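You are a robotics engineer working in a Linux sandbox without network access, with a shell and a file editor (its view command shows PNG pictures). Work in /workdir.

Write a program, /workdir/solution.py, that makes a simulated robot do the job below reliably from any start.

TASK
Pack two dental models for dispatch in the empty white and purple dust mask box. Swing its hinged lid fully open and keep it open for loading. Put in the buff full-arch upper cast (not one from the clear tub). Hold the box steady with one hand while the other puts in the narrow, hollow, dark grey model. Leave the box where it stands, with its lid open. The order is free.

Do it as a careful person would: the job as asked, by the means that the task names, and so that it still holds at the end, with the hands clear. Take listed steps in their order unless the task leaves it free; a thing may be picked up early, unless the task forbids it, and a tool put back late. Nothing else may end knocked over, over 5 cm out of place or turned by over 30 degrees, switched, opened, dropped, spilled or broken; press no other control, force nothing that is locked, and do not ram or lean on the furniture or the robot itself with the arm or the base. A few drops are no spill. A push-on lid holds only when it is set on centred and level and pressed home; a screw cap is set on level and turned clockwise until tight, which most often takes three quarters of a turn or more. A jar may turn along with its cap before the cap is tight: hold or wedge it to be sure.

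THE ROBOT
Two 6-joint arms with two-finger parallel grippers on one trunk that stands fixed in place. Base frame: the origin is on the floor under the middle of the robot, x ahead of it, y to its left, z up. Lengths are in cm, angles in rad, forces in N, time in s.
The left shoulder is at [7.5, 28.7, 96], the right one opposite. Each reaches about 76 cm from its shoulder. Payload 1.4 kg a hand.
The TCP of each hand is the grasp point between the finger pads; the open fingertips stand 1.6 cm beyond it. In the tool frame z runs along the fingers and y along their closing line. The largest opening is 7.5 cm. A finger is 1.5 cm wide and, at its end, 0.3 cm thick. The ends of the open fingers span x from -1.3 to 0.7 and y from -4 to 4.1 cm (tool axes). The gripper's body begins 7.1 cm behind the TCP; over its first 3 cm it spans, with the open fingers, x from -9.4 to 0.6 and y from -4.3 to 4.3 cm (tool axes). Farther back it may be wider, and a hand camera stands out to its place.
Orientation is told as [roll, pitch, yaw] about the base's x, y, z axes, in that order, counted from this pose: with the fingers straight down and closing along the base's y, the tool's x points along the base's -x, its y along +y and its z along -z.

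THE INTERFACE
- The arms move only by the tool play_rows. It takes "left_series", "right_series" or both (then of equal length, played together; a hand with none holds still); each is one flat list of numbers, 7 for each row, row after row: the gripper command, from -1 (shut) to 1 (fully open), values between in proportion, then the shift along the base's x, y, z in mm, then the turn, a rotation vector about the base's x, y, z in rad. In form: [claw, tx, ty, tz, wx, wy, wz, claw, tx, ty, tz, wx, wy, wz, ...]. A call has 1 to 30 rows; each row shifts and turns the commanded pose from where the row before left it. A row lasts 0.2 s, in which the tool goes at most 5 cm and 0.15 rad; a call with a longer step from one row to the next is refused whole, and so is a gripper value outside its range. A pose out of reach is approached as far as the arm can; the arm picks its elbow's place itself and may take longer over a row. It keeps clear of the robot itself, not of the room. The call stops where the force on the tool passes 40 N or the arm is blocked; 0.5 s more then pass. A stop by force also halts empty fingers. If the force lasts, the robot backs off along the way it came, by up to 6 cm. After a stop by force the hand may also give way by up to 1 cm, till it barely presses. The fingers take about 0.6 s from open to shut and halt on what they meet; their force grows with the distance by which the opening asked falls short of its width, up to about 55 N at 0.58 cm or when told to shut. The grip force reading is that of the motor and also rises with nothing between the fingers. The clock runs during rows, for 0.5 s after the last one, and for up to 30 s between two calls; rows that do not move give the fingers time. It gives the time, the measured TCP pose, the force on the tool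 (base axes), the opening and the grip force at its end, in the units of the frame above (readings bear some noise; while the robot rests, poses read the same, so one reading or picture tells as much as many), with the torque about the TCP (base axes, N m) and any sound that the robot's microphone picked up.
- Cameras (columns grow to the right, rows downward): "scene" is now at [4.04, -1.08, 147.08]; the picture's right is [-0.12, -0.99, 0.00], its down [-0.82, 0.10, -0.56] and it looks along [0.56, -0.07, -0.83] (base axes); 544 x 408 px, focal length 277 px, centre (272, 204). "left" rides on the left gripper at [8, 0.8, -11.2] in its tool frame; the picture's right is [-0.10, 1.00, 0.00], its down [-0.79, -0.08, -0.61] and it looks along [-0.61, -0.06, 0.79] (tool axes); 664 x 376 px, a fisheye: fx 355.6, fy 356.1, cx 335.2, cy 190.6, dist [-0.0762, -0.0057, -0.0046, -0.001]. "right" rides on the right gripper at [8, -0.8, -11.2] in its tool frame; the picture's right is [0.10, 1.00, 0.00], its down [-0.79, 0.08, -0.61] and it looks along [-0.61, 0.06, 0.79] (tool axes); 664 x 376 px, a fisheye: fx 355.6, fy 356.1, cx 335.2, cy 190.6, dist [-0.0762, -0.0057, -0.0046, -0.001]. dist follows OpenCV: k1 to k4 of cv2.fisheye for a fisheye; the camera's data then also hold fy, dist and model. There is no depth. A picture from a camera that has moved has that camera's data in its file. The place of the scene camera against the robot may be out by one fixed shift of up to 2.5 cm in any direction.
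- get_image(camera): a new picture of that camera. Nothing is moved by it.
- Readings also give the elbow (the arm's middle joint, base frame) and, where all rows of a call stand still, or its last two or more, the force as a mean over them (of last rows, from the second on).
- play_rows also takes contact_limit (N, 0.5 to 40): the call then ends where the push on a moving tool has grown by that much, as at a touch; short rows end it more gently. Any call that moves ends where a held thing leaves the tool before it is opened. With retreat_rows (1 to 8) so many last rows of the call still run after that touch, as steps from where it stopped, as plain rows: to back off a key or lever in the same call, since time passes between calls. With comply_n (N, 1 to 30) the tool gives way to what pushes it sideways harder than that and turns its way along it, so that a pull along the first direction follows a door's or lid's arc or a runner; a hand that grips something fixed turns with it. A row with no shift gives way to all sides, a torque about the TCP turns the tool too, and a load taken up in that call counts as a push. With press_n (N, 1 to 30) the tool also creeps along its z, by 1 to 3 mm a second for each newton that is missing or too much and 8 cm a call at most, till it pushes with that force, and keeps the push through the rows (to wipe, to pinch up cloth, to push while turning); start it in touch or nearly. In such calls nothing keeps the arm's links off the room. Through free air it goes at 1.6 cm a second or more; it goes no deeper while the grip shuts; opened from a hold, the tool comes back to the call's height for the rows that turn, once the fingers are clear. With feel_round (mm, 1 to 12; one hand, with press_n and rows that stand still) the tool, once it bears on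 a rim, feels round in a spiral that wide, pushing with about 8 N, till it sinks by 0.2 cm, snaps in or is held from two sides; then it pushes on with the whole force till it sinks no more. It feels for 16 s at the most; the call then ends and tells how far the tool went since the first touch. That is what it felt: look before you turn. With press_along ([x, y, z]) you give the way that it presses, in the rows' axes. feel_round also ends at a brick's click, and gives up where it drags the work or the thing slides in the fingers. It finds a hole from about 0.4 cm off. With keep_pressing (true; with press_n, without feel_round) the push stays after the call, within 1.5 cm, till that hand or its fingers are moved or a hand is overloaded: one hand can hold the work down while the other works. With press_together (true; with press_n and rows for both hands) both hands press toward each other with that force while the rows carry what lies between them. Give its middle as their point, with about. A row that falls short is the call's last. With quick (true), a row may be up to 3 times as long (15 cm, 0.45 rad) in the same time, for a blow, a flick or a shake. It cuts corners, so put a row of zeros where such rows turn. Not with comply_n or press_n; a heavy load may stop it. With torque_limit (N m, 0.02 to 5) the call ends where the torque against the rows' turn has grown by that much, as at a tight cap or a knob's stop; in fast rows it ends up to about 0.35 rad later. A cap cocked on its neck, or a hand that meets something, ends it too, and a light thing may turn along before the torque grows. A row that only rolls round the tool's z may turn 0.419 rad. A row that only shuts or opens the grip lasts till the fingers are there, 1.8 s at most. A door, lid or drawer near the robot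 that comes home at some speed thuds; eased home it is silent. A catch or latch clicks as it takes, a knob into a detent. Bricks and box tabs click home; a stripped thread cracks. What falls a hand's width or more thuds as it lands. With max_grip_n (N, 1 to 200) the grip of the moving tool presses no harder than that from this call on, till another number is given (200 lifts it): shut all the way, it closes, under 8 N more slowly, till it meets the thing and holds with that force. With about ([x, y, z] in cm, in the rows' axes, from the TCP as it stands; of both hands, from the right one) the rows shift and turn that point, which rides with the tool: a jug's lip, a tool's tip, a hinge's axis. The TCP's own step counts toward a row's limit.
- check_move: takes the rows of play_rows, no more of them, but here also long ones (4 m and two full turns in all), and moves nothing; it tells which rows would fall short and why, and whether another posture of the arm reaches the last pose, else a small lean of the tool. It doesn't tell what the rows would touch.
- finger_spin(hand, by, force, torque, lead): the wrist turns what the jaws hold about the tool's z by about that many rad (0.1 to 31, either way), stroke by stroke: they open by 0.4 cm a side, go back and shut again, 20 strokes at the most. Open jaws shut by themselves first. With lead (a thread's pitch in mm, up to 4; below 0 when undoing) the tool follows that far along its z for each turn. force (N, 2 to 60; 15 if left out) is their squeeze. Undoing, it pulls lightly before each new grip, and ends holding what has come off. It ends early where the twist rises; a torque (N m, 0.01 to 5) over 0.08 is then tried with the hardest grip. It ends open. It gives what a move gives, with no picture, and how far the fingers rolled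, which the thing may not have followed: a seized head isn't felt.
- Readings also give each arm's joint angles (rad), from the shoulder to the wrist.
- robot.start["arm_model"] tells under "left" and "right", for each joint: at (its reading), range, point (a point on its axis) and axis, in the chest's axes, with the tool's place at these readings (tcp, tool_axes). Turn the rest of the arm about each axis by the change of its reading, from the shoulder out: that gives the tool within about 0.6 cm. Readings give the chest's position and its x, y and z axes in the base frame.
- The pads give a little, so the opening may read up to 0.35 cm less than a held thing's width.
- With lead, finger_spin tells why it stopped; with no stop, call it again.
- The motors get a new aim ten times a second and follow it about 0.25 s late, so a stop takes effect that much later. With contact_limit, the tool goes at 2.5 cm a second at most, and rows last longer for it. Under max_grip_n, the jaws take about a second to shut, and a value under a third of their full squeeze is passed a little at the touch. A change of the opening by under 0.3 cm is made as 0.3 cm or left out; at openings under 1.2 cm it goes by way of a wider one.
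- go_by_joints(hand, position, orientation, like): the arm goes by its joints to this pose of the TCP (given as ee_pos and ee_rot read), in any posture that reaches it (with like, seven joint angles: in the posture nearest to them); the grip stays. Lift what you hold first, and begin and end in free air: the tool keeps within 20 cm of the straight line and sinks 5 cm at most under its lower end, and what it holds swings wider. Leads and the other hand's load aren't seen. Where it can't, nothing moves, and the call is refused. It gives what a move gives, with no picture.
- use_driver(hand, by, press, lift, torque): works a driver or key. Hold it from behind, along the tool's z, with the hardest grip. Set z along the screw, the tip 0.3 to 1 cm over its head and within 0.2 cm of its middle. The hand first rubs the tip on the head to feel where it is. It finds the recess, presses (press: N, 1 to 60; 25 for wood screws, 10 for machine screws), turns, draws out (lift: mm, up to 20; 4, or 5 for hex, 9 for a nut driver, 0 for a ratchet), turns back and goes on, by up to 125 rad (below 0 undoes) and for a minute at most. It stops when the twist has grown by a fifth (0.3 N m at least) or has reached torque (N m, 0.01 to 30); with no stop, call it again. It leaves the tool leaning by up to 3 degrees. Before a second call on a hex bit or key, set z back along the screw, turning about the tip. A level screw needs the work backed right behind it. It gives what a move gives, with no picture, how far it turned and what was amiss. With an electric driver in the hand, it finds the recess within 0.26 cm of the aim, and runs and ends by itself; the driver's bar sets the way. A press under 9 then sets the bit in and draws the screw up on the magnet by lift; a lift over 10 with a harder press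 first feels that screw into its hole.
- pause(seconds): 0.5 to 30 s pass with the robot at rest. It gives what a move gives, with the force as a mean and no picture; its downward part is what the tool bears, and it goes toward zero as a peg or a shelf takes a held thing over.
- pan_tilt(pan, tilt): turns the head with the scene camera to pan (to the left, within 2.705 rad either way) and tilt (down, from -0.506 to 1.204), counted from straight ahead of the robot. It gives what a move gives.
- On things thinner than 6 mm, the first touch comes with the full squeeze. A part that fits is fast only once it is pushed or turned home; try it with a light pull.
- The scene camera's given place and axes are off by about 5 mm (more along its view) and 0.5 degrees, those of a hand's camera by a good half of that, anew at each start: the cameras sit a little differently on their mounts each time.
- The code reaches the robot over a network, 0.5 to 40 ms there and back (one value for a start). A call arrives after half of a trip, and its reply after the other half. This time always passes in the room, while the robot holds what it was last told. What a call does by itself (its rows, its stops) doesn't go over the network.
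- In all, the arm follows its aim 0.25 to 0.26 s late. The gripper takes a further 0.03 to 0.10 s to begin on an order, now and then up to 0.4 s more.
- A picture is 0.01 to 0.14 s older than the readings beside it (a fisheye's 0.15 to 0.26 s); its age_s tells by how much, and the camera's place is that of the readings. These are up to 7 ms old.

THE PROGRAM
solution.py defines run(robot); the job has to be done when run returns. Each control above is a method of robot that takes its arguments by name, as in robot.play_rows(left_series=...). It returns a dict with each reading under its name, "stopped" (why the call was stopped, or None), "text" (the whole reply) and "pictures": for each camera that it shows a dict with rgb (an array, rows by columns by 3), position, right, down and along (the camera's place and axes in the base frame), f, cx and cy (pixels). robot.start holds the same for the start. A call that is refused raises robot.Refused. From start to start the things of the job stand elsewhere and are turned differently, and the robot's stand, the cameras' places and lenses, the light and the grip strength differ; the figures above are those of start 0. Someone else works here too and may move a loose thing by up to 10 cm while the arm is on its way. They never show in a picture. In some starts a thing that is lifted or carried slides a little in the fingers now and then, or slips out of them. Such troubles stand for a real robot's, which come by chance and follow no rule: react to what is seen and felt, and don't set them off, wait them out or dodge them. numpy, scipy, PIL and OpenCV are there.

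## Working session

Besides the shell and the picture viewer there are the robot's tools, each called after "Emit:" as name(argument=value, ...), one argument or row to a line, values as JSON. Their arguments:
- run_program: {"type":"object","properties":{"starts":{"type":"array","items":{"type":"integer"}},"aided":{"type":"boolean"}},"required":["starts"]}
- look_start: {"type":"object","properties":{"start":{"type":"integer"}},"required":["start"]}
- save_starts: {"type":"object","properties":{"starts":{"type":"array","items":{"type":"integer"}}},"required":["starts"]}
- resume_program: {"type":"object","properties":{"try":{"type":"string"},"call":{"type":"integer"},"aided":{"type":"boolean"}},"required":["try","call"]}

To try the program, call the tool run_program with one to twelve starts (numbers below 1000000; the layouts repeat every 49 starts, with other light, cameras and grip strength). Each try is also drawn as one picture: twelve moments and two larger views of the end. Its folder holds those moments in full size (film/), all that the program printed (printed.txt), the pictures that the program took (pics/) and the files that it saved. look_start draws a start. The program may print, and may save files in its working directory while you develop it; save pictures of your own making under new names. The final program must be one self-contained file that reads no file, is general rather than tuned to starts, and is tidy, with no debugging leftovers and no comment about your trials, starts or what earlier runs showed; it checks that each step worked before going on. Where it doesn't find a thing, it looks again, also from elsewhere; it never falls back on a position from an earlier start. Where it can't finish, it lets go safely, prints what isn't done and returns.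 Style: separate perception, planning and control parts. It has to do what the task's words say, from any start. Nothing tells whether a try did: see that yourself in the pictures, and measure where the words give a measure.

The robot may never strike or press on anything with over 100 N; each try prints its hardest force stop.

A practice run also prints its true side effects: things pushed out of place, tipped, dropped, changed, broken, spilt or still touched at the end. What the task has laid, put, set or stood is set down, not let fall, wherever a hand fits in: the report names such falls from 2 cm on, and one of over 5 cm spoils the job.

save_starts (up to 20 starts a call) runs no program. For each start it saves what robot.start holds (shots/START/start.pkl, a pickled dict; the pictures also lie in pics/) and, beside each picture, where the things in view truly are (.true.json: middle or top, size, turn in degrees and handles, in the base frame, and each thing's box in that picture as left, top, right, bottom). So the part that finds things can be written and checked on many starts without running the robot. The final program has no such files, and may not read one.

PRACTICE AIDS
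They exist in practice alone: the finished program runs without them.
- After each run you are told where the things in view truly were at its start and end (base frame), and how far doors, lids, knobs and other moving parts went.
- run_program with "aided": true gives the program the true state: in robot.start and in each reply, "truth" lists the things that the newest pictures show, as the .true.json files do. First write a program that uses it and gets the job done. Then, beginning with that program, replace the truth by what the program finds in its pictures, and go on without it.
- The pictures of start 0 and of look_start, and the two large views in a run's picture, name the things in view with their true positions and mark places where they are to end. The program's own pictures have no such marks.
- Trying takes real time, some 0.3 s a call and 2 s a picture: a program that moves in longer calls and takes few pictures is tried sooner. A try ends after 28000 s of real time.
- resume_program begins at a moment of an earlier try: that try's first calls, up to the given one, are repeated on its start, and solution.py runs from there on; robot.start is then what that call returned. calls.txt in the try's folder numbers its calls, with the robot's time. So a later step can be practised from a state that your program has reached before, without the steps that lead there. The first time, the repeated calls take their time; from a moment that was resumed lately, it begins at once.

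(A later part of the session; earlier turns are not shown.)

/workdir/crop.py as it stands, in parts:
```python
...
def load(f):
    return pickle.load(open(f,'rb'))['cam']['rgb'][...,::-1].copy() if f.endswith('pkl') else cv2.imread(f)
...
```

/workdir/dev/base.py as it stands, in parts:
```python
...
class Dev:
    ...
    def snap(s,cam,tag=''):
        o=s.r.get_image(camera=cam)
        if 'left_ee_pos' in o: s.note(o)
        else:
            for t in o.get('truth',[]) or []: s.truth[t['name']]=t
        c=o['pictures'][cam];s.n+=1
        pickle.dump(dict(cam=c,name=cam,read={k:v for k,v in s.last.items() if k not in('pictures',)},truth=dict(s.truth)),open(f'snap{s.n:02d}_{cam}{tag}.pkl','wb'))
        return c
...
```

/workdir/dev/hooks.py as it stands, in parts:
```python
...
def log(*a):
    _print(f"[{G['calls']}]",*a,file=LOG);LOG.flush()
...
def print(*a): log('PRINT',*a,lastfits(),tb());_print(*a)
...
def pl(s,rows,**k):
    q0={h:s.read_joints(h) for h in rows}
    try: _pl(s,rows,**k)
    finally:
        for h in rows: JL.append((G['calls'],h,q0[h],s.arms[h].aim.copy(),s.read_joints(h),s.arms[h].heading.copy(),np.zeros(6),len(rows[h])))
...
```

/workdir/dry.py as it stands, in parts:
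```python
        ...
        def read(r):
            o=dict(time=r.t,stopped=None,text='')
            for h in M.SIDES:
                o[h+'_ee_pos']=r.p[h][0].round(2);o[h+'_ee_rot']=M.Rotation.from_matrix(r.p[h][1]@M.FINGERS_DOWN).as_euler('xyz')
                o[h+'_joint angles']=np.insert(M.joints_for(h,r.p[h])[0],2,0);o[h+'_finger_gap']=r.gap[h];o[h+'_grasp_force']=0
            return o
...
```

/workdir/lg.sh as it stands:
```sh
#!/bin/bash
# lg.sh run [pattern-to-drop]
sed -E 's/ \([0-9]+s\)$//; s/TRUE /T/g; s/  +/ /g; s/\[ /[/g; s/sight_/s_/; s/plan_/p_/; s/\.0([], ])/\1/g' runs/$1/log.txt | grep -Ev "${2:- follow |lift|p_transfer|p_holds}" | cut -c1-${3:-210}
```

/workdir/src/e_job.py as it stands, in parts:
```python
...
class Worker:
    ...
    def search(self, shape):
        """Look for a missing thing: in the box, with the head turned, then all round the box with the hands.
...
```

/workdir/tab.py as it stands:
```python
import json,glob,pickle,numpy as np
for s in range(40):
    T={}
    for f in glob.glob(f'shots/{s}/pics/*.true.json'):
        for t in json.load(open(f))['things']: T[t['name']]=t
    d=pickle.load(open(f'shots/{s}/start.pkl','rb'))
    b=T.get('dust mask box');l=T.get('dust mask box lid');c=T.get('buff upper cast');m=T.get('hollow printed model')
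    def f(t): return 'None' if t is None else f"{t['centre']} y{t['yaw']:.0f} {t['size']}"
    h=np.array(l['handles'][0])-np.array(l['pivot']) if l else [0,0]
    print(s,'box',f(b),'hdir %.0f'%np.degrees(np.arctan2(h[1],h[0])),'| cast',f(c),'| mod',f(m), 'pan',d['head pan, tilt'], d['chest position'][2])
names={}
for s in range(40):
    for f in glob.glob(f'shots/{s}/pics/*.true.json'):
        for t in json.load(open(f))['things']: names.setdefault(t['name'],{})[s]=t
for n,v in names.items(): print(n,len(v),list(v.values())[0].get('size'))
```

```bash
cd /workdir && ./lg.sh 027_start108 'XXX' 170 | tail -14; ./lg.sh 027_start109 'XXX' 170 | tail -14;  ./lg.sh 026_start60 'XXX' 170 | tail -12; cat dev/x7.py; python tab.py 2>/dev/null | head -42
```

```text
[27] bear_on -1.8 l [0.38 0.99 0.15] r [0.36 -1.19 0.19]
[29] forces [-8.9, 3.8, 0.4] [-4, -2.5, 1.8] T[69.2, 1] 92 t0 lid -0.0
[30] lift T[68.9, 1.1] 92 t0 lid 0.8 77.4 [70.14, 11.43, 80.73] [71.05, -9.49, 79.53]
[31] lift T[68.6, 1.1] 93 t0 lid 7.4 77.4 [70.11, 11.36, 81.87] [71.03, -9.38, 80.76]
[32] lift T[68.4, 1] 93 t0 lid 12.5 77.4 [69.57, 11.25, 82.66] [70.75, -9.35, 81.7]
[33] lift T[68, 1] 93 t0 lid 18.2 77.4 [68.97, 11.24, 83.33] [70.26, -9.35, 82.42]
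[34] lift T[67.8, 1] 93 t0 lid 24.1 77.4 [68.51, 11.16, 83.99] [69.67, -9.45, 83.18]
[35] lift T[67.8, 1] 93 t0 lid 24.1 77.4 [68.51, 11.16, 83.97] [69.66, -9.45, 83.15]
[35] follow l [0.14 0.99 -0.4 ] r [0.33 -0.92 -0.34]
[36] lift T[67.5, 0.9] 93 t0 lid 25.2 77.4 [68.21, 11.55, 84.28] [69.46, -9.86, 83.28]
[37] lift T[67.5, 0.9] 93 t0 lid 25.2 77.4 [68.24, 12.82, 84.41] [69.67, -11.17, 83.56]
[38] lift T[67.5, 0.9] 93 t0 lid 25.2 77.4 [68.18, 14, 84.45] [69.64, -12.3, 83.6]
[39] lift T[67.5, 0.9] 93 t0 lid 25.2 77.4 [68.17, 13.99, 84.42] [69.63, -12.31, 83.59]
[39] END 98.8
[29] bear_on -1.5 l [0.18 1.15 0.05] r [0.12 -0.92 0.01]
[31] forces [8.7, 1.6, -1.4] [-7.8, -5.8, 0.8] T[67.2, 8.5] 82 t0 lid -0.0
[32] lift T[67.1, 8.5] 81 t1 lid 1.5 77.5 [71.12, 18.48, 80.97] [66.42, -1.73, 79.93]
[33] lift T[67, 8.5] 81 t1 lid 8.7 77.5 [70.99, 18.43, 81.95] [66.38, -1.63, 81.23]
[34] lift T[66.9, 8.5] 81 t0 lid 13.7 77.5 [70.78, 18.4, 82.73] [66.01, -1.6, 81.84]
[35] lift T[66.8, 8.5] 81 t1 lid 21.8 77.5 [70.46, 18.43, 83.7] [65.71, -1.53, 82.76]
[36] lift T[66.4, 8.6] 80 t0 lid 26.3 77.4 [69.79, 18.55, 84.33] [64.87, -1.34, 83.48]
[37] lift T[66.4, 8.6] 80 t0 lid 26.3 77.4 [69.78, 18.53, 84.3] [64.87, -1.34, 83.46]
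[37] follow l [0.36 0.76 0.1 ] r [-0.11 -0.82 -0.45]
[38] lift T[66.3, 8.7] 80 t0 lid 27.2 77.4 [69.62, 19.07, 84.28] [64.7, -1.61, 83.88]
[39] lift T[66.3, 8.7] 80 t0 lid 27.3 77.4 [69.81, 20.18, 84.45] [64.45, -2.85, 83.91]
[40] lift T[66.3, 8.7] 80 t0 lid 27.3 77.4 [70.03, 21.28, 84.52] [64.35, -3.89, 83.94]
[41] lift T[66.3, 8.7] 80 t0 lid 27.3 77.4 [70.03, 21.27, 84.49] [64.3, -3.92, 83.93]
[41] END 121.2
[31] lift T[67.1, 8.2] 81 t2 lid 0 77.7 [70.36, 17.69, 80.76] [67.97, -2.51, 80.28]
[32] lift T[67, 8.1] 82 t0 lid 7.4 77.4 [70.05, 17.66, 81.47] [67.98, -2.29, 81.87]
[33] lift T[66.8, 8.2] 82 t0 lid 13.9 77.4 [69.73, 17.68, 82.14] [67.6, -2.2, 82.8]
[34] lift T[66.7, 8.3] 81 t1 lid 20.2 77.6 [69.58, 17.75, 83.18] [67.02, -2.15, 83.59]
[35] lift T[66.5, 8.3] 81 t1 lid 26.2 77.6 [69.06, 17.82, 83.72] [66.58, -2.03, 84.41]
[36] lift T[66.5, 8.3] 81 t1 lid 26.2 77.6 [69.06, 17.82, 83.72] [66.56, -2.04, 84.37]
[36] follow l [0.27 0.75 -0.33] r [0.32 -0.87 -0.28]
[37] lift T[66.3, 8.3] 80 t0 lid 26.5 77.4 [68.97, 18.16, 83.75] [66.2, -2.33, 84.56]
[38] lift T[66.3, 8.3] 80 t0 lid 26.5 77.4 [68.87, 19.4, 83.84] [65.96, -3.39, 84.74]
[39] lift T[66.3, 8.3] 80 t0 lid 26.5 77.4 [68.99, 20.55, 83.89] [65.76, -4.49, 84.74]
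[40] lift T[66.3, 8.3] 80 t0 lid 26.5 77.4 [68.99, 20.55, 83.9] [65.75, -4.49, 84.7]
[40] END 105.0
SPLIT=False
_bo=Worker.bear_on
def bo(s,m,f):
    r=_bo(s,m,f)
    for h in SIDES: s.body.view(h)
    log('forces',s.body.reading['left_ft_force'],s.body.reading['right_ft_force'],tb())
    return r
Worker.bear_on=bo
def _run(robot):
    j=Job(robot);j.stand_back();j.calibrate();j.crack_lid()
0 box [63.0, -5.0, 77.4] y156 [18.5, 9.2, 6.8] hdir 66 | cast [55.6, -20.5, 75.4] y138 [6.3, 6.0, 2.8] | mod [64.1, 18.3, 75.4] y158 [3.8, 7.8, 2.9] pan [-0.124, 0.976] 96.0
1 box [61.9, -0.2, 77.4] y-90 [18.5, 9.2, 6.8] hdir 180 | cast [37.8, -6.8, 75.4] y-133 [6.3, 6.0, 2.8] | mod [56.9, 14.9, 75.4] y-53 [3.8, 7.8, 2.9] pan [0.314, 0.906] 96.01
2 box [69.5, 4.8, 77.4] y-49 [18.5, 9.2, 6.8] hdir -139 | cast [49.8, -21.4, 75.4] y-114 [6.3, 6.0, 2.8] | mod [54.4, 6.0, 75.4] y-166 [3.8, 7.8, 2.9] pan [0.024, 0.953] 95.99
3 box [60.4, -3.8, 77.4] y175 [18.5, 9.2, 6.8] hdir 85 | cast [47.4, -22.2, 75.4] y160 [6.3, 6.0, 2.8] | mod [46.3, 7.2, 75.4] y-23 [3.8, 7.8, 2.9] pan [0.138, 1.068] 95.99
4 box [63.3, 2.4, 77.4] y-131 [18.5, 9.2, 6.8] hdir 139 | cast [41.3, -9.7, 75.4] y178 [6.3, 6.0, 2.8] | mod [40.3, 19.6, 75.4] y-86 [3.8, 7.8, 2.9] pan [0.195, 1.014] 95.98
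5 box [59.4, -3.4, 77.4] y35 [18.5, 9.2, 6.8] hdir -56 | cast [40.2, -14.5, 75.4] y-138 [6.3, 6.0, 2.8] | mod [42.5, 24.2, 75.4] y168 [3.8, 7.8, 2.9] pan [0.0, 1.1] 96.01
6 box [61.0, -2.7, 77.4] y87 [18.5, 9.2, 6.8] hdir -3 | cast [51.6, -27.2, 75.4] y-168 [6.3, 6.0, 2.8] | mod [37.7, 13.6, 75.4] y41 [3.8, 7.8, 2.9] pan [0.133, 0.824] 95.99
7 box [55.9, -1.0, 77.4] y-110 [18.5, 9.2, 6.8] hdir 160 | cast [47.0, -28.9, 75.4] y163 [6.3, 6.0, 2.8] | mod [66.6, 15.6, 75.4] y144 [3.8, 7.8, 2.9] pan [0.005, 0.853] 96.0
8 box [50.7, 1.8, 77.4] y53 [18.5, 9.2, 6.8] hdir -37 | cast [51.9, -26.5, 75.4] y-104 [6.3, 6.0, 2.8] | mod [35.1, 18.4, 75.4] y166 [3.8, 7.8, 2.9] pan [-0.29, 1.164] 96.0
9 box [51.9, 1.9, 77.4] y-45 [18.5, 9.2, 6.8] hdir -134 | cast [41.7, -13.8, 75.4] y-1 [6.3, 6.0, 2.8] | mod [39.6, 23.8, 75.4] y4 [3.8, 7.8, 2.9] pan [-0.047, 0.899] 96.01
10 box [68.9, 1.1, 77.4] y93 [18.5, 9.2, 6.8] hdir 3 | cast [49.3, -6.6, 75.4] y-1 [6.3, 6.0, 2.8] | mod [48.8, 11.3, 75.4] y138 [3.8, 7.8, 2.9] pan [-0.176, 0.946] 96.01
11 box [67.0, 8.6, 77.4] y81 [18.5, 9.2, 6.8] hdir -9 | cast [46.1, -14.1, 75.4] y113 [6.3, 6.0, 2.8] | mod [48.7, 22.6, 75.4] y172 [3.8, 7.8, 2.9] pan [-0.216, 0.827] 95.99
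12 box [62.9, -4.1, 77.4] y33 [18.5, 9.2, 6.8] hdir -57 | cast [44.8, -15.9, 75.4] y-65 [6.3, 6.0, 2.8] | mod [42.4, 9.5, 75.4] y-120 [3.8, 7.8, 2.9] pan [0.126, 0.949] 96.0
13 box [58.5, -2.1, 77.4] y-146 [18.5, 9.2, 6.8] hdir 123 | cast [41.7, -28.2, 75.4] y-17 [6.3, 6.0, 2.8] | mod [39.9, 15.5, 75.4] y44 [3.8, 7.8, 2.9] pan [-0.033, 0.93] 96.0
14 box [65.9, 0.5, 77.4] y-51 [18.5, 9.2, 6.8] hdir -141 | cast [52.3, -28.6, 75.4] y-40 [6.3, 6.0, 2.8] | mod [56.1, 16.6, 75.4] y138 [3.8, 7.8, 2.9] pan [-0.073, 1.018] 95.99
15 box [57.8, 8.6, 77.4] y116 [18.5, 9.2, 6.8] hdir 26 | cast [42.4, -7.8, 75.4] y-130 [6.3, 6.0, 2.8] | mod [42.5, 13.9, 75.4] y88 [3.8, 7.8, 2.9] pan [0.398, 1.091] 96.0
16 box [59.0, 3.6, 77.4] y-59 [18.5, 9.2, 6.8] hdir -148 | cast [57.4, -11.9, 75.4] y-9 [6.3, 6.0, 2.8] | mod [43.0, 14.6, 75.4] y-43 [3.8, 7.8, 2.9] pan [0.122, 1.089] 95.99
17 box [61.5, 0.2, 77.4] y39 [18.5, 9.2, 6.8] hdir -51 | cast [45.1, -9.2, 75.4] y40 [6.3, 6.0, 2.8] | mod [41.4, 13.5, 75.4] y75 [3.8, 7.8, 2.9] pan [0.101, 1.134] 95.99
18 box [58.1, 12.4, 77.4] y-65 [18.5, 9.2, 6.8] hdir -156 | cast [45.0, -25.7, 75.4] y-14 [6.3, 6.0, 2.8] | mod [34.8, 14.0, 75.4] y-11 [3.8, 7.8, 2.9] pan [0.059, 1.056] 96.01
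19 box [64.0, -4.4, 77.4] y121 [18.5, 9.2, 6.8] hdir 32 | cast [47.3, -26.5, 75.4] y-153 [6.3, 6.0, 2.8] | mod [52.2, 11.8, 75.4] y-169 [3.8, 7.8, 2.9] pan [-0.302, 0.831] 96.01
20 box [49.8, -5.8, 77.4] y-50 [18.5, 9.2, 6.8] hdir -140 | cast [40.6, -28.6, 75.4] y-92 [6.3, 6.0, 2.8] | mod [45.2, 13.7, 75.4] y-77 [3.8, 7.8, 2.9] pan [-0.475, 1.127] 96.01
21 box [48.1, -3.7, 77.4] y-155 [18.5, 9.2, 6.8] hdir 114 | cast [47.5, -18.3, 75.4] y-94 [6.3, 6.0, 2.8] | mod [38.1, 14.3, 75.4] y-43 [3.8, 7.8, 2.9] pan [-0.131, 0.915] 96.0
22 box [64.1, 7.5, 77.4] y160 [18.5, 9.2, 6.8] hdir 70 | cast [50.0, -11.7, 75.4] y122 [6.3, 6.0, 2.8] | mod [48.5, 27.4, 75.4] y176 [3.8, 7.8, 2.9] pan [0.25, 1.035] 95.99
23 box [55.8, -4.3, 77.4] y-118 [18.5, 9.2, 6.8] hdir 152 | cast [38.2, -17.7, 75.4] y-79 [6.3, 6.0, 2.8] | mod [41.7, 11.1, 75.4] y-62 [3.8, 7.8, 2.9] pan [0.059, 1.159] 96.0
24 box [65.4, 2.3, 77.4] y66 [18.5, 9.2, 6.8] hdir -24 | cast [53.3, -30.1, 75.4] y29 [6.3, 6.0, 2.8] | mod [55.5, 18.1, 75.4] y-172 [3.8, 7.8, 2.9] pan [0.108, 1.004] 96.01
25 box [51.7, 6.4, 77.4] y-58 [18.5, 9.2, 6.8] hdir -148 | cast [37.1, -26.0, 75.4] y-142 [6.3, 6.0, 2.8] | mod [35.1, 15.1, 75.4] y127 [3.8, 7.8, 2.9] pan [-0.052, 0.977] 95.98
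26 box [57.8, -4.4, 77.4] y-176 [18.5, 9.2, 6.8] hdir 94 | cast [60.4, -26.5, 75.4] y-49 [6.3, 6.0, 2.8] | mod [49.8, 10.4, 75.4] y-130 [3.8, 7.8, 2.9] pan [-0.44, 1.031] 95.99
27 box [59.8, 3.7, 77.4] y-131 [18.5, 9.2, 6.8] hdir 139 | cast [34.1, -7.7, 75.4] y-129 [6.3, 6.0, 2.8] | mod [41.2, 5.5, 75.4] y76 [3.8, 7.8, 2.9] pan [-0.106, 1.061] 96.01
28 box [61.0, 4.0, 77.4] y-90 [18.5, 9.2, 6.8] hdir 180 | cast [39.0, -7.7, 75.4] y-5 [6.3, 6.0, 2.8] | mod [43.3, 26.1, 75.4] y135 [3.8, 7.8, 2.9] pan [0.372, 0.88] 96.0
29 box [50.1, 1.5, 77.4] y-81 [18.5, 9.2, 6.8] hdir -171 | cast [47.7, -31.7, 75.4] y9 [6.3, 6.0, 2.8] | mod [58.3, 19.6, 75.4] y-86 [3.8, 7.8, 2.9] pan [0.101, 1.011] 95.99
30 box [60.7, 4.8, 77.4] y-90 [18.5, 9.2, 6.8] hdir 180 | cast [41.5, -4.9, 75.4] y79 [6.3, 6.0, 2.8] | mod [43.9, 25.0, 75.4] y-116 [3.8, 7.8, 2.9] pan [-0.103, 0.92] 95.99
31 box [59.3, 6.5, 77.4] y-78 [18.5, 9.2, 6.8] hdir -167 | cast [47.7, -27.4, 75.4] y153 [6.3, 6.0, 2.8] | mod [39.4, 13.9, 75.4] y105 [3.8, 7.8, 2.9] pan [-0.063, 0.89] 96.02
32 box [49.6, -3.4, 77.4] y96 [18.5, 9.2, 6.8] hdir 6 | cast [52.1, -25.2, 75.4] y-64 [6.3, 6.0, 2.8] | mod [35.3, 10.2, 75.4] y94 [3.8, 7.8, 2.9] pan [0.009, 1.052] 96.01
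33 box [69.2, 6.5, 77.4] y-55 [18.5, 9.2, 6.8] hdir -145 | cast [56.1, -20.5, 75.4] y18 [6.3, 6.0, 2.8] | mod [46.4, 10.0, 75.4] y-85 [3.8, 7.8, 2.9] pan [-0.241, 0.998] 95.99
34 box [69.0, -3.4, 77.4] y-31 [18.5, 9.2, 6.8] hdir -122 | cast [45.2, -18.2, 75.4] y111 [6.3, 6.0, 2.8] | mod [51.5, 12.0, 75.4] y163 [3.8, 7.8, 2.9] pan [0.229, 0.771] 96.01
35 box [56.5, -2.8, 77.4] y-39 [18.5, 9.2, 6.8] hdir -129 | cast [63.9, -20.7, 75.4] y60 [6.3, 6.0, 2.8] | mod [48.3, 16.5, 75.4] y12 [3.8, 7.8, 2.9] pan [-0.298, 0.923] 96.01
36 box [61.9, -0.1, 77.4] y61 [18.5, 9.2, 6.8] hdir -29 | cast [50.1, -28.3, 75.4] y26 [6.3, 6.0, 2.8] | mod [38.1, 11.7, 75.4] y71 [3.8, 7.8, 2.9] pan [-0.525, 1.201] 96.01
37 box [51.8, 1.7, 77.4] y104 [18.5, 9.2, 6.8] hdir 14 | cast [47.1, -30.6, 75.4] y-177 [6.3, 6.0, 2.8] | mod [44.5, 24.0, 75.4] y95 [3.8, 7.8, 2.9] pan [-0.229, 1.19] 96.01
38 box [64.1, 7.2, 77.4] y0 [18.5, 9.2, 6.8] hdir -90 | cast [47.9, -11.4, 75.4] y133 [6.3, 6.0, 2.8] | mod [55.2, 17.8, 75.4] y-112 [3.8, 7.8, 2.9] pan [-0.007, 0.796] 95.99
39 box [56.7, -1.2, 77.4] y-103 [18.5, 9.2, 6.8] hdir 167 | cast [35.3, -12.7, 75.4] y-108 [6.3, 6.0, 2.8] | mod [36.6, 20.0, 75.4] y46 [3.8, 7.8, 2.9] pan [0.288, 0.899] 96.0
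dust mask box lid 40 None
buff upper cast 40 [6.3, 6.0, 2.8]
```

```bash
cd /workdir && cat > t_end.py <<'E'
import glob,re,sys,pickle,numpy as np
for f in sorted(sum((glob.glob(f'runs/{p}*/log.txt') for p in sys.argv[1:]),[])):
    d=f[:-7];S=pickle.load(open(sorted(glob.glob(d+'snap*'),key=lambda x:int(re.search(r'snap(\d+)',x)[1]))[-1],'rb'));T=S['truth']
    if 'dust mask box' not in T: continue
    b=T['dust mask box'];y=np.radians(b['yaw']);o=''
    for n in ('buff upper cast','hollow printed model'):
        t=T[n];v=np.array(t['centre'])-b['centre'];o+=f" | {v[0]*np.cos(y)+v[1]*np.sin(y):5.1f} {-v[0]*np.sin(y)+v[1]*np.cos(y):4.1f} z{t['centre'][2]} y{(t['yaw']-b['yaw'])%180:3.0f} t{t['tilt']:3.0f}"
    L=open(f).read();pl=[]
    for n in('buff cast','dark model'):
        m=re.findall(r'plan_transfer (\w) '+n+r' (\S+) fall (\S+) at \[ *(\S+)',L);pl.append(' '.join(m[-1]) if m else '')
    s=int(d.split('start')[1][:-1]);print(d[5:8],f"{s:3d} L{s%49:2d}",o,'|',' | '.join(pl))
E
python t_end.py 024 025 029
```

```text
024  17 L17  |   0.5 -1.2 z75.8 y124 t  0 |  -4.8 -0.1 z75.8 y158 t  0 | r 3.22 3.0 -0.2 | l 6.78 3.8 -0.7
024  50 L 1  |  -0.2  1.5 z75.8 y 24 t  0 | -80.2 666.7 z-5998.6 y 37 t  0 | r 1.74 1.8 0.7 | r 2.10 2.7 3.2
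024  52 L 3  |   1.2  0.0 z75.8 y146 t  0 |  -5.5 -0.6 z78.1 y 34 t 95 | l 1.56 1.7 1. | l 3.72 3.1 -6.3
024  53 L 4  |   1.8  0.2 z75.8 y141 t  0 | -540.4 404.2 z-5998.6 y 48 t  1 | l 1.35 1.6 1.6 | l 1.33 1.7 -4.6
024  54 L 5  |  -0.6  1.0 z75.8 y177 t  0 | 600.8 -317.6 z-5998.5 y134 t  5 | r 2.64 1.9 -1.1 | r 25.26 3.8 -2.5
024  55 L 6  |  -3.4 -0.5 z75.8 y169 t  0 |  54.4 -678.2 z-5998.6 y130 t  0 | r 4.15 3.7 -3.8 | r 3.20 3.4 -3.8
024  56 L 7  |   2.4 -0.1 z75.8 y166 t  0 | -283.5 627.0 z-5998.6 y 77 t  0 | r 0.64 1.2 2.7 | r 77.27 1.5 -3.8
024  58 L 9  |   3.1  0.5 z75.8 y169 t  0 | 449.3 519.3 z-5998.6 y 46 t  1 | r 0.47 1.2 3.3 | l 0.49 1.3 -3.4
024  59 L10  |   1.9 -0.1 z75.8 y136 t  0 | -26.9 -671.7 z-5998.6 y 40 t  0 | l 8.26 3.8 3.9 | r 357.07 3.8 -5.1
024  60 L11  |   2.6  0.2 z75.8 y134 t  0 | 230.3 -631.6 z-5998.6 y 95 t  2 | l 10.62 4.1 2.6 | r 5.64 3.8 -3.1
025  61 L12  |  -3.2  1.2 z75.8 y 26 t  0 |  -9.3 22.0 z75.4 y 28 t  0 | r 2.96 2.9 -2.7 | r 5.38 3.5 2.3
025  62 L13  |   1.1 -0.3 z75.8 y173 t  0 |   8.4 -65.2 z105.9 y 96 t 22 | r 1.04 1.3 1.2 | l 1.88 2.4 -4.7
025  63 L14  |   5.7  1.0 z75.8 y 86 t  0 |  -3.1  0.3 z75.8 y151 t  0 | r 4.59 3.5 4.2 | l 2.84 2.6 -5.1
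025  64 L15  |  -5.5  1.7 z75.8 y  9 t  0 |   1.2 -0.4 z75.8 y 85 t  0 | l 2.36 2.8 -3.8 | l 0.42 1.2 2.
025  65 L16  |   5.3  0.2 z75.8 y155 t  0 |  -4.5 -0.4 z75.8 y104 t  0 | r 1.55 1.6 4.8 | l 0.89 1.6 -4.9
025  67 L18  |   3.8 -1.0 z75.8 y139 t  0 |  -3.0  1.2 z75.8 y 93 t  0 | l 1.20 1.6 4. | l 0.42 1.2 -3.
025  69 L20  |   3.5 -0.3 z75.8 y165 t  0 |  -3.5 -0.0 z75.8 y 77 t  0 | r 0.47 1.2 3.2 | l 0.38 1.2 -4.
025  70 L21  |   3.6  0.7 z75.8 y168 t  0 |  -2.8  0.6 z75.8 y 33 t  0 | r 2.21 1.8 3.1 | l 0.95 1.8 -3.4
025  72 L23  |   3.4 -0.3 z75.8 y165 t  0 |  -2.5  0.4 z75.8 y  4 t  0 | r 0.46 1.2 3.3 | l 0.61 1.0 -2.9
025  74 L25  |   3.4  0.5 z75.8 y150 t  0 |  -4.4  1.3 z75.8 y101 t  0 | r 0.46 1.2 3.4 | l 0.43 1.2 -3.5
025  75 L26  |   2.8  0.5 z75.8 y164 t  0 |  -5.4  0.9 z75.8 y 40 t  0 | r 1.81 2.3 2.6 | l 3.13 2.6 -4.9
025  76 L27  |  -3.5  0.1 z75.8 y160 t  0 |   3.7  0.8 z75.8 y 86 t  0 | l 0.69 1.2 -4.1 | r 0.62 1.3 2.7
029 108 L10  |   2.0  1.0 z75.8 y 97 t  0 |   4.7 -1.7 z77.5 y 63 t 38 | l 5.72 3.8 2.5 | l 2.58 2.9 5.
029  61 L12  |  -2.8  0.7 z75.8 y  4 t  0 |   1.8 -0.1 z75.8 y163 t  0 | r 3.55 3.2 -2.7 | l 7.58 3.8 2.
029  62 L13  |   0.7  0.0 z75.8 y177 t  0 |  -5.3  0.8 z77.9 y161 t 49 | r 1.12 1.4 0.9 | l 1.81 2.3 -4.5
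029  63 L14  |  -2.1 -0.8 z75.7 y 87 t176 |  -6.9 -0.1 z75.8 y  1 t  0 | r 2.01 2.1 -2.5 | l 2.88 3.1 -5.8
029  77 L28  |   3.7 -0.1 z75.8 y160 t  0 |  -2.8  0.3 z75.8 y  3 t  0 | l 1.06 1.7 4.3 | l 0.52 0.9 -2.9
029  78 L29  |   2.4 -0.2 z75.8 y167 t  0 |  -2.8  0.5 z75.8 y 12 t  0 | r 0.68 1.2 2.5 | l 0.72 1.1 -2.9
029  79 L30  |   4.2  1.3 z75.8 y121 t  0 |  -2.2  0.5 z75.8 y  8 t  0 | l 0.57 1.3 3.8 | l 0.45 0.8 -3.
029  80 L31  |   0.2  1.1 z75.8 y  3 t  0 |  -4.7 -0.6 z77.1 y139 t 26 | r 1.55 1.9 0.7 | l 1.15 2.0 -4.5
029  81 L32  |  -2.7 -0.3 z75.8 y121 t  0 |   3.7  0.7 z75.8 y 84 t  0 | r 1.73 2.4 -3.2 | l 0.54 1.2 3.8
029  82 L33  |   0.2 -0.8 z75.8 y141 t  0 |  -5.2 -0.2 z75.8 y128 t  0 | l 2.83 2.7 -0. | l 1.39 2.0 -4.5
029  83 L34  |   3.7  1.2 z75.8 y 82 t  0 |  -3.7  0.1 z75.8 y121 t  0 | r 2.82 2.6 0.2 | l 1.88 2.4 -4.7
029  99 L 1  |   0.4  1.2 z75.8 y 10 t  0 |  -4.5  0.7 z77.3 y125 t 29 | r 1.58 1.8 0.7 | l 1.30 2.1 -4.4
```

```bash
cd /workdir && sed -n 252,372p src/a_geom.py; cat dry.py | head -80
```

```text
def coordinates(pose, points):
    """The x, y and z of points carried by many poses, each as an array of poses by points."""
    position, axes = pose
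    moved = (np.float32(axes).reshape(-1, 3) @ np.float32(points).T).reshape(len(position), 3, -1)
    moved += np.float32(position)[..., None]
    return moved[:, 0], moved[:, 1], moved[:, 2]


def corner_distance(*beyond):
    """Signed distance to a solid, from how far a point lies beyond each of its perpendicular faces."""
    return np.sqrt(sum(np.maximum(part, 0) ** 2 for part in beyond)) + np.minimum(np.maximum.reduce(beyond), 0)


class Field:
    """Signed distances to a solid, kept on a grid that leaves room all round it."""

    def __init__(self, solid, corner, step):
        outside, inside = (ndimage.distance_transform_edt(part) for part in (~solid, solid))
        self.values = np.float32(step * np.where(solid, 0.5 - inside, outside - 0.5))
        self.corner, self.step = corner, step

    def __call__(self, *point):
        cells = (np.clip((value - float(low)) / self.step + 0.5, 0, count - 1).astype(np.intp)
                 for value, low, count in zip(point, self.corner, self.values.shape))
        return self.values[tuple(cells)]


class Shape:
    """A dental model as outlines stacked on one another, with the pairs of places where it can be gripped.

    Its frame lies in its middle, with z up as it usually stands.
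    """
    MIDDLE = 1.3

    def __init__(self, name, levels, outlines, grips, gap):
        self.name, self.gap = name, gap
        outlines = np.array(outlines, float)
        heights = np.broadcast_to(np.array(levels)[:, None, None], outlines.shape[:2] + (1,))
        self.corners = np.concatenate([outlines, heights - self.MIDDLE], -1)
        halves = (self.corners + np.roll(self.corners, 1, axis=1)) / 2
        self.skin = np.concatenate([self.corners, halves]).reshape(-1, 3)
        self.grips = np.array(grips, float) - [0, 0, self.MIDDLE]
        self.field = self._field()
        self.rests = self._rests()

    def _field(self, step=0.2, reach=7.0):
        count = int(2 * reach / step) + 1
        solid = np.zeros((count,) * 3, np.uint8)
        levels = self.corners[:, 0, 2]
        for layer, z in zip(solid, np.linspace(-reach, reach, count)):
            if levels[0] - step / 2 <= z <= levels[-1] + step / 2:
                ring = np.apply_along_axis(lambda values: np.interp(z, levels, values), 0, self.corners[..., :2])
                cv2.fillPoly(layer, [np.round((ring + reach) / step).astype(np.int32)], 1)
        return Field(solid.T > 0, [-reach] * 3, step)

    def _rests(self):
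        """The ways it can lie on a level top, as poses over that top; the usual one comes first."""
        faces = ConvexHull(self.skin).equations
        downs = []
        for face in faces[np.argsort(-faces[:, 3])]:
            if (-face[3] * faces[:, :3] @ face[:3] + faces[:, 3]).max() < 0.03:
                if all(face[:3] @ down < 0.9 for down in downs + [-UP]):
                    downs.append(face[:3])
        turns = [Rotation.align_vectors([-UP], [down])[0].as_matrix() for down in [-UP] + downs]
        return [(-UP * (self.skin @ turn[2]).min(), turn) for turn in turns]


CAST = Shape("buff cast", (0, 1.5, 2.7), [
    [(-1.0, 2.9), (0.7, 2.4), (1.7, 1.6), (2.6, 0.1), (3.0, -1.8), (2.75, -3.0), (2.2, -2.8),
     (1.4, -1.6), (0.2, -1.7), (-1.0, -2.4), (-1.8, -2.1), (-2.8, -0.8), (-2.6, 0.6), (-2.0, 1.8)],
    [(-0.6, 2.2), (0.7, 2.1), (1.7, 1.55), (2.5, 0.2), (3.1, -1.4), (3.0, -2.85), (2.2, -2.9),
     (1.5, -1.7), (0.1, -1.4), (-1.1, -2.0), (-2.0, -1.9), (-2.6, -1.3), (-2.3, 0.2), (-1.6, 1.6)],
    [(-0.4, 1.5), (0.4, 1.2), (1.4, 0.7), (2.15, 0.0), (2.7, -1.6), (3.1, -2.9), (2.65, -3.0),
     (2.2, -1.1), (0.4, 0.0), (-1.2, -1.1), (-1.8, -1.5), (-2.0, -1.4), (-1.6, 0.1), (-1.0, 1.2)]],
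    grips=[[(-2.7, -0.9, 1.3), (2.5, 0.3, 1.3)], [(-2.3, -1.55, 1.3), (2.1, 1.0, 1.3)],
           [(-1.8, -2.1, 1.3), (1.6, 1.65, 1.3)], [(0.0, 0.6, 0.0), (0.0, 0.6, 2.7)]], gap=FULL_GAP)

MODEL = Shape("dark model", (0, 1.2, 2.85), [
    [(-0.55, 3.35), (1.05, 3.25), (0.9, 1.4), (0.85, 0.6), (0.9, -0.45),
     (1.4, -3.2), (0.1, -3.5), (-1.0, -1.3), (-1.4, 0.6), (-1.1, 2.5)],
    [(-1.0, 3.7), (1.35, 3.6), (1.1, 1.9), (1.0, 0.9), (1.2, -0.4),
     (1.8, -3.1), (0.0, -3.3), (-1.2, -1.2), (-1.5, 0.6), (-1.3, 2.6)],
    [(0.1, 4.0), (1.6, 3.2), (0.8, 2.05), (0.95, 0.6), (1.4, -0.6),
     (2.1, -2.6), (0.8, -3.1), (0.1, -1.7), (-0.6, 0.3), (-0.9, 2.7)]],
    grips=[[(-1.45, 0.4, 1.35), (1.05, 0.7, 1.35)], [(-1.3, 2.5, 1.35), (1.15, 2.45, 1.35)],
           [(-0.7, -2.05, 1.35), (1.5, -1.4, 1.35)], [(0.0, 0.5, 0.0), (0.0, 0.5, 2.85)]], gap=5.0)


@dataclass(frozen=True)
class Box:
    """The box on the bench. Its frame: x along it, y from the lid's free edge to the hinge, z up."""
    x: float
    y: float
    yaw: float
    lid: float = 0.0

    @property
    def pose(self):
        return np.array([self.x, self.y, BENCH_Z]), about(2, self.yaw)

    @property
    def middle(self):
        return np.array([self.x, self.y, BENCH_Z + RIM / 2])


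def lid_pose(angle):
    """The lid in the box's frame. Its own y runs from -LID_DEPTH to the hinge, its z out of its top."""
    angle = np.asarray(angle, float)
    return np.broadcast_to([0.0, HALF_WIDTH, RIM], angle.shape + (3,)), about(0, -angle)


def walls_distance(x, y, z):
    """Distance to the box's walls, in the box's frame."""
    ring = corner_distance(np.abs(x) - (HALF_LENGTH - CARD / 2), np.abs(y) - (HALF_WIDTH - CARD / 2))
    return corner_distance(np.abs(ring) - CARD / 2, z - RIM)


def lid_distance(x, y, z):
    """Distance to the lid, in the lid's frame."""
    return corner_distance(np.abs(x) - HALF_LENGTH, np.abs(y + HALF_WIDTH) - HALF_WIDTH, np.abs(z - CARD / 2) - CARD / 2)
# offline dry run: ideal arms, perception replaced by the layout's truth. usage: dry.py starts...
import sys,os,glob,json,pickle,time,importlib.util,numpy as np
from multiprocessing import Pool
def one(s):
    os.makedirs(f'/tmp/dry{s}',exist_ok=True);os.chdir(f'/tmp/dry{s}')
    src=''.join(open(f).read() for f in sorted(glob.glob('/workdir/src/[a-e]*.py')))
    import types;M=types.ModuleType('sol');sys.modules['sol']=M;g=M.__dict__;exec(compile(src,'sol','exec'),g)
    T={t['name']:t for f in glob.glob(f'/workdir/shots/{s}/pics/*.true.json') for t in json.load(open(f))['things']}
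    b=T['dust mask box'];P=lambda n:(np.array([*T[n]['centre'][:2],75.3]),M.about(2,np.radians(T[n]['yaw'])))
    st=pickle.load(open(f'/workdir/shots/{s}/start.pkl','rb'))
    class R:
        Refused=KeyError
        def __init__(r):
            r.start=st;r.t=0;r.gap=dict.fromkeys(M.SIDES,7.5);r.width={}
            r.p={h:(np.array(st[h+'_ee_pos']),M.Rotation.from_euler('xyz',st[h+'_ee_rot']).as_matrix()@M.FINGERS_DOWN) for h in M.SIDES}
        def read(r):
            o=dict(time=r.t,stopped=None,text='')
            for h in M.SIDES:
                o[h+'_ee_pos']=r.p[h][0].round(2);o[h+'_ee_rot']=M.Rotation.from_matrix(r.p[h][1]@M.FINGERS_DOWN).as_euler('xyz')
                o[h+'_joint angles']=np.insert(M.joints_for(h,r.p[h])[0],2,0);o[h+'_finger_gap']=r.gap[h];o[h+'_grasp_force']=0
            return o
        def play_rows(r,max_grip_n=200,**k):
            for h in M.SIDES:
                rows=np.reshape(k.get(h+'_series',[]),(-1,7));assert len(rows)<=30
                for row in rows:
                    assert np.linalg.norm(row[1:4])<=50 and np.linalg.norm(row[4:])<=.15 and abs(row[0])<=1
                    r.p[h]=r.p[h][0]+row[1:4]/10,M.rotation(row[4:])@r.p[h][1]
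                    if row[0]>-1: r.width.pop(h,0)
                    elif 15<max_grip_n<100 and r.p[h][0][2]<79: r.width[h]=W['width']
                    r.gap[h]=max((row[0]+1)*3.75,r.width.get(h,0))
                if len(rows): n=len(rows)
            r.t+=.2*n+.5;return r.read()
        def pan_tilt(r,**k): return r.read()
    W={};M.JOINT_FRICTION=M.JOINT_FRICTION*0;M.FRICTION_PER_CM_OF_REACH=M.JOINT_FRICTION;Wk=M.Worker
    def calibrate(j):
        j.box=M.Box(*b['centre'][:2],np.radians(b['yaw']));j.things={M.CAST:P('buff upper cast'),M.MODEL:P('hollow printed model')}
        for h in M.SIDES: j.go_look(h,j.box.middle,28)
        j.park();j.calibrated=True
    Wk.calibrate=calibrate;Wk.survey=lambda j:j.move_box(j.box);Wk.sight_box=lambda j,*a,**k:None;Wk.sight_thing=lambda j,*a,**k:True;Wk.sight_closely=lambda j,*a,**k:True
    Wk.sight_in_box=lambda j,c,sh:(j.packed.add(sh),True)[1]
    if hasattr(Wk,'sight_held'): Wk.sight_held=lambda j,side,sh,held:held
    pt=M.plan_transfer
    def ptw(*a,**k): r=pt(*a,**k);W['width']=r.width;return r
    M.plan_transfer=ptw
    H=open('/workdir/dev/hooks.py').read().replace("if n=='get_image'","if 0").replace("if G.get('watch') and","if 0 and").replace("SHOTS=True","SHOTS=False");exec(compile(H,'hooks','exec'),g)
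    t=time.time();M.run(R());L=open('log.txt').read().split('\n')
    keep=[l.split('] ',1)[-1] for l in L if any(w in l for w in('plan_path','plan_look','PRINT','Error','plan_roles','bars'))]
    tr=[l.split('] ',1)[-1].split(' at')[0][14:]+' x'+l.split('[')[2].split()[0] for l,m in zip(L,L[1:]) if 'plan_transfer' in l and ('sight_closely' in m or 'plan_path' in m)]
    ho=[l.split('plan_holds ')[1][:9] for l in L if 'plan_holds' in l]
    import re
    return re.sub(r' \(\d+s\)|plan_|buff |dark ','',f"{s:2d} {time.time()-t:.0f}s {'; '.join(keep)} || {'; '.join(tr)}")
if __name__=='__main__':
    for r in Pool(2,maxtasksperchild=1).imap(one,[int(x) for x in sys.argv[1:]]): print(r,flush=True)
```

```bash
cd /workdir && ./lg.sh 029_start77 ' follow |p_holds|lift' 200 | sed -n '/^\[8[0-9]\]/,$p' | grep -E "closely|shots|p_transfer|descend l|s_thing" | cut -c1-190; cat t_snap.py | head -20
```

```text
[82] p_transfer l dark model 1.11 fall 1.8 at [-4.7 1.5 3.2] -90 up0.8
[82] p_transfer l dark model 1.26 fall 1.8 at [-1.6 -0.1 3.2] 9 up0.7
[85] s_thing #20 l True [42.8 26.4 75.3] 135 up1 T[43.3, 26.1, 75.4] 135 t0
[85] p_transfer l dark model 1.60 fall 1.7 at [-1.6 -0.1 3.1] 9 up0.7
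[89] s_closely #21 l True [43.5 26.4 75.3] 134 up1 T[43.3, 26.1, 75.4] 135 t0
[94] descend l [-0.3 -0.1 -0. ] [0. -0.2 0. ] [0.1 0.1 0.1] [0.1 -0. 0.1] [0. -0.1 0.1]
[98] shots 22 23 T[61, 0.5, 75.8] 68 t0 T[42.9, 27, 75.5] 150 t0
[108] shots 25 26 T[61, 0.7, 75.9] 69 t1 T[42.9, 27, 75.5] 151 t0
[113] shots 27 28 T[61, 0.7, 75.9] 68 t1 T[43.5, 26.3, 75.4] 162 t0
[119] p_transfer l dark model 0.57 fall 0.9 at [-2.8 -0.1 2.3] 1 up1.0
[119] p_transfer l dark model 0.57 fall 0.9 at [-2.8 -0.1 2.3] 2 up1.0
[122] s_thing #30 l True [43. 26.7 75.3] 162 up1 T[43.5, 26.3, 75.4] 162 t0
[122] p_transfer l dark model 0.55 fall 0.8 at [-2.8 -0.2 2.3] 2 up1.0
[125] s_closely #31 l True [43.7 26.7 75.2] 159 up1 T[43.5, 26.3, 75.4] 162 t0
[130] descend l [-0.1 0. 0.1] [-0.1 -0. 0.1] [0.2 0. 0.1] [-0. 0. -0.] [-0.1 0.2 0. ]
[134] shots 32 33 T[61, 0.7, 75.8] 68 t0 T[43.6, 26.3, 75.5] 164 t1
[143] shots 35 36 T[60.9, 0.7, 75.9] 70 t1 T[43.6, 26.2, 75.5] 164 t1
[148] shots 37 38 T[60.9, 0.6, 75.9] 70 t1 T[42.4, 25.2, 75.4] 167 t0
[154] p_transfer l dark model 0.48 fall 0.8 at [-2.4 -0.2 2.2] 1 up1.0
[154] p_transfer l dark model 0.52 fall 0.9 at [-2.9 -0.2 2.3] -1 up1.0
[157] s_thing #40 l True [41.8 25.4 75.3] 167 up1 T[42.4, 25.2, 75.4] 167 t0
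[157] p_transfer l dark model 0.52 fall 0.9 at [-2.9 -0.2 2.3] -1 up1.0
[160] s_closely #41 l True [42.6 25.6 75. ] 165 up1 T[42.4, 25.2, 75.4] 167 t0
[165] descend l [-0. 0. -0.] [-0.1 -0.1 -0.1] [0.1 0.1 0.1] [-0.1 0.1 0. ] [0.1 0.1 0. ]
[169] shots 42 43 T[60.9, 0.7, 75.8] 70 t0 T[42.5, 25.2, 75.4] 170 t0
[179] shots 45 46 T[60.8, 0.9, 76] 73 t2 T[42.5, 25.2, 75.5] 170 t0
[189] descend l [-0.1 -0. -0.5] [0.1 -0. 0.1] [0.1 -0.1 0.3] [-0.1 -0. 0.1] [-0.1 0.1 -0.2] [-0. 0. 0.]
[194] shots 48 49 T[60.8, 0.9, 76] 73 t2 T[60.9, 7.3, 76.2] -84 t2
from lib import *
# usage: t_snap.py out run nums...
out,run=sys.argv[1:3];ims=[]
for n in sys.argv[3:]:
    f=glob.glob(f'runs/{run}/snap{int(n):02d}_*.pkl')[0]
    S,v,tb,off=loadsnap(f)
    im=np.clip(v.rgb[...,::-1]*1.2,0,255).astype(np.uint8)
    if S['box']: drawbox(v,Sighting(Box(*S['box']),off,0,0,0),im)
    for sh in (CAST,MODEL):
        if sh.name in S['things']:
            for ring in v.pixels(carried(S['things'][sh.name],sh.corners),v.camera(off))[[0,-1]]: cv2.polylines(im,[np.int32(ring.clip(-999,1999))],True,(0,0,255),1)
    cv2.putText(im,f"{n} {S['name']}",(5,20),0,.6,(0,255,255),2);ims.append(cv2.copyMakeBorder(im,0,408-im.shape[0],0,664-im.shape[1],0))
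while len(ims)%2: ims.append(0*ims[0])
cv2.imwrite(out,np.vstack([np.hstack(ims[i:i+2]) for i in range(0,len(ims),2)]))
```

```bash
cd /workdir && python t_snap.py v/b.png 029_start77 32 33 37 43
```

```text
(no output)
```

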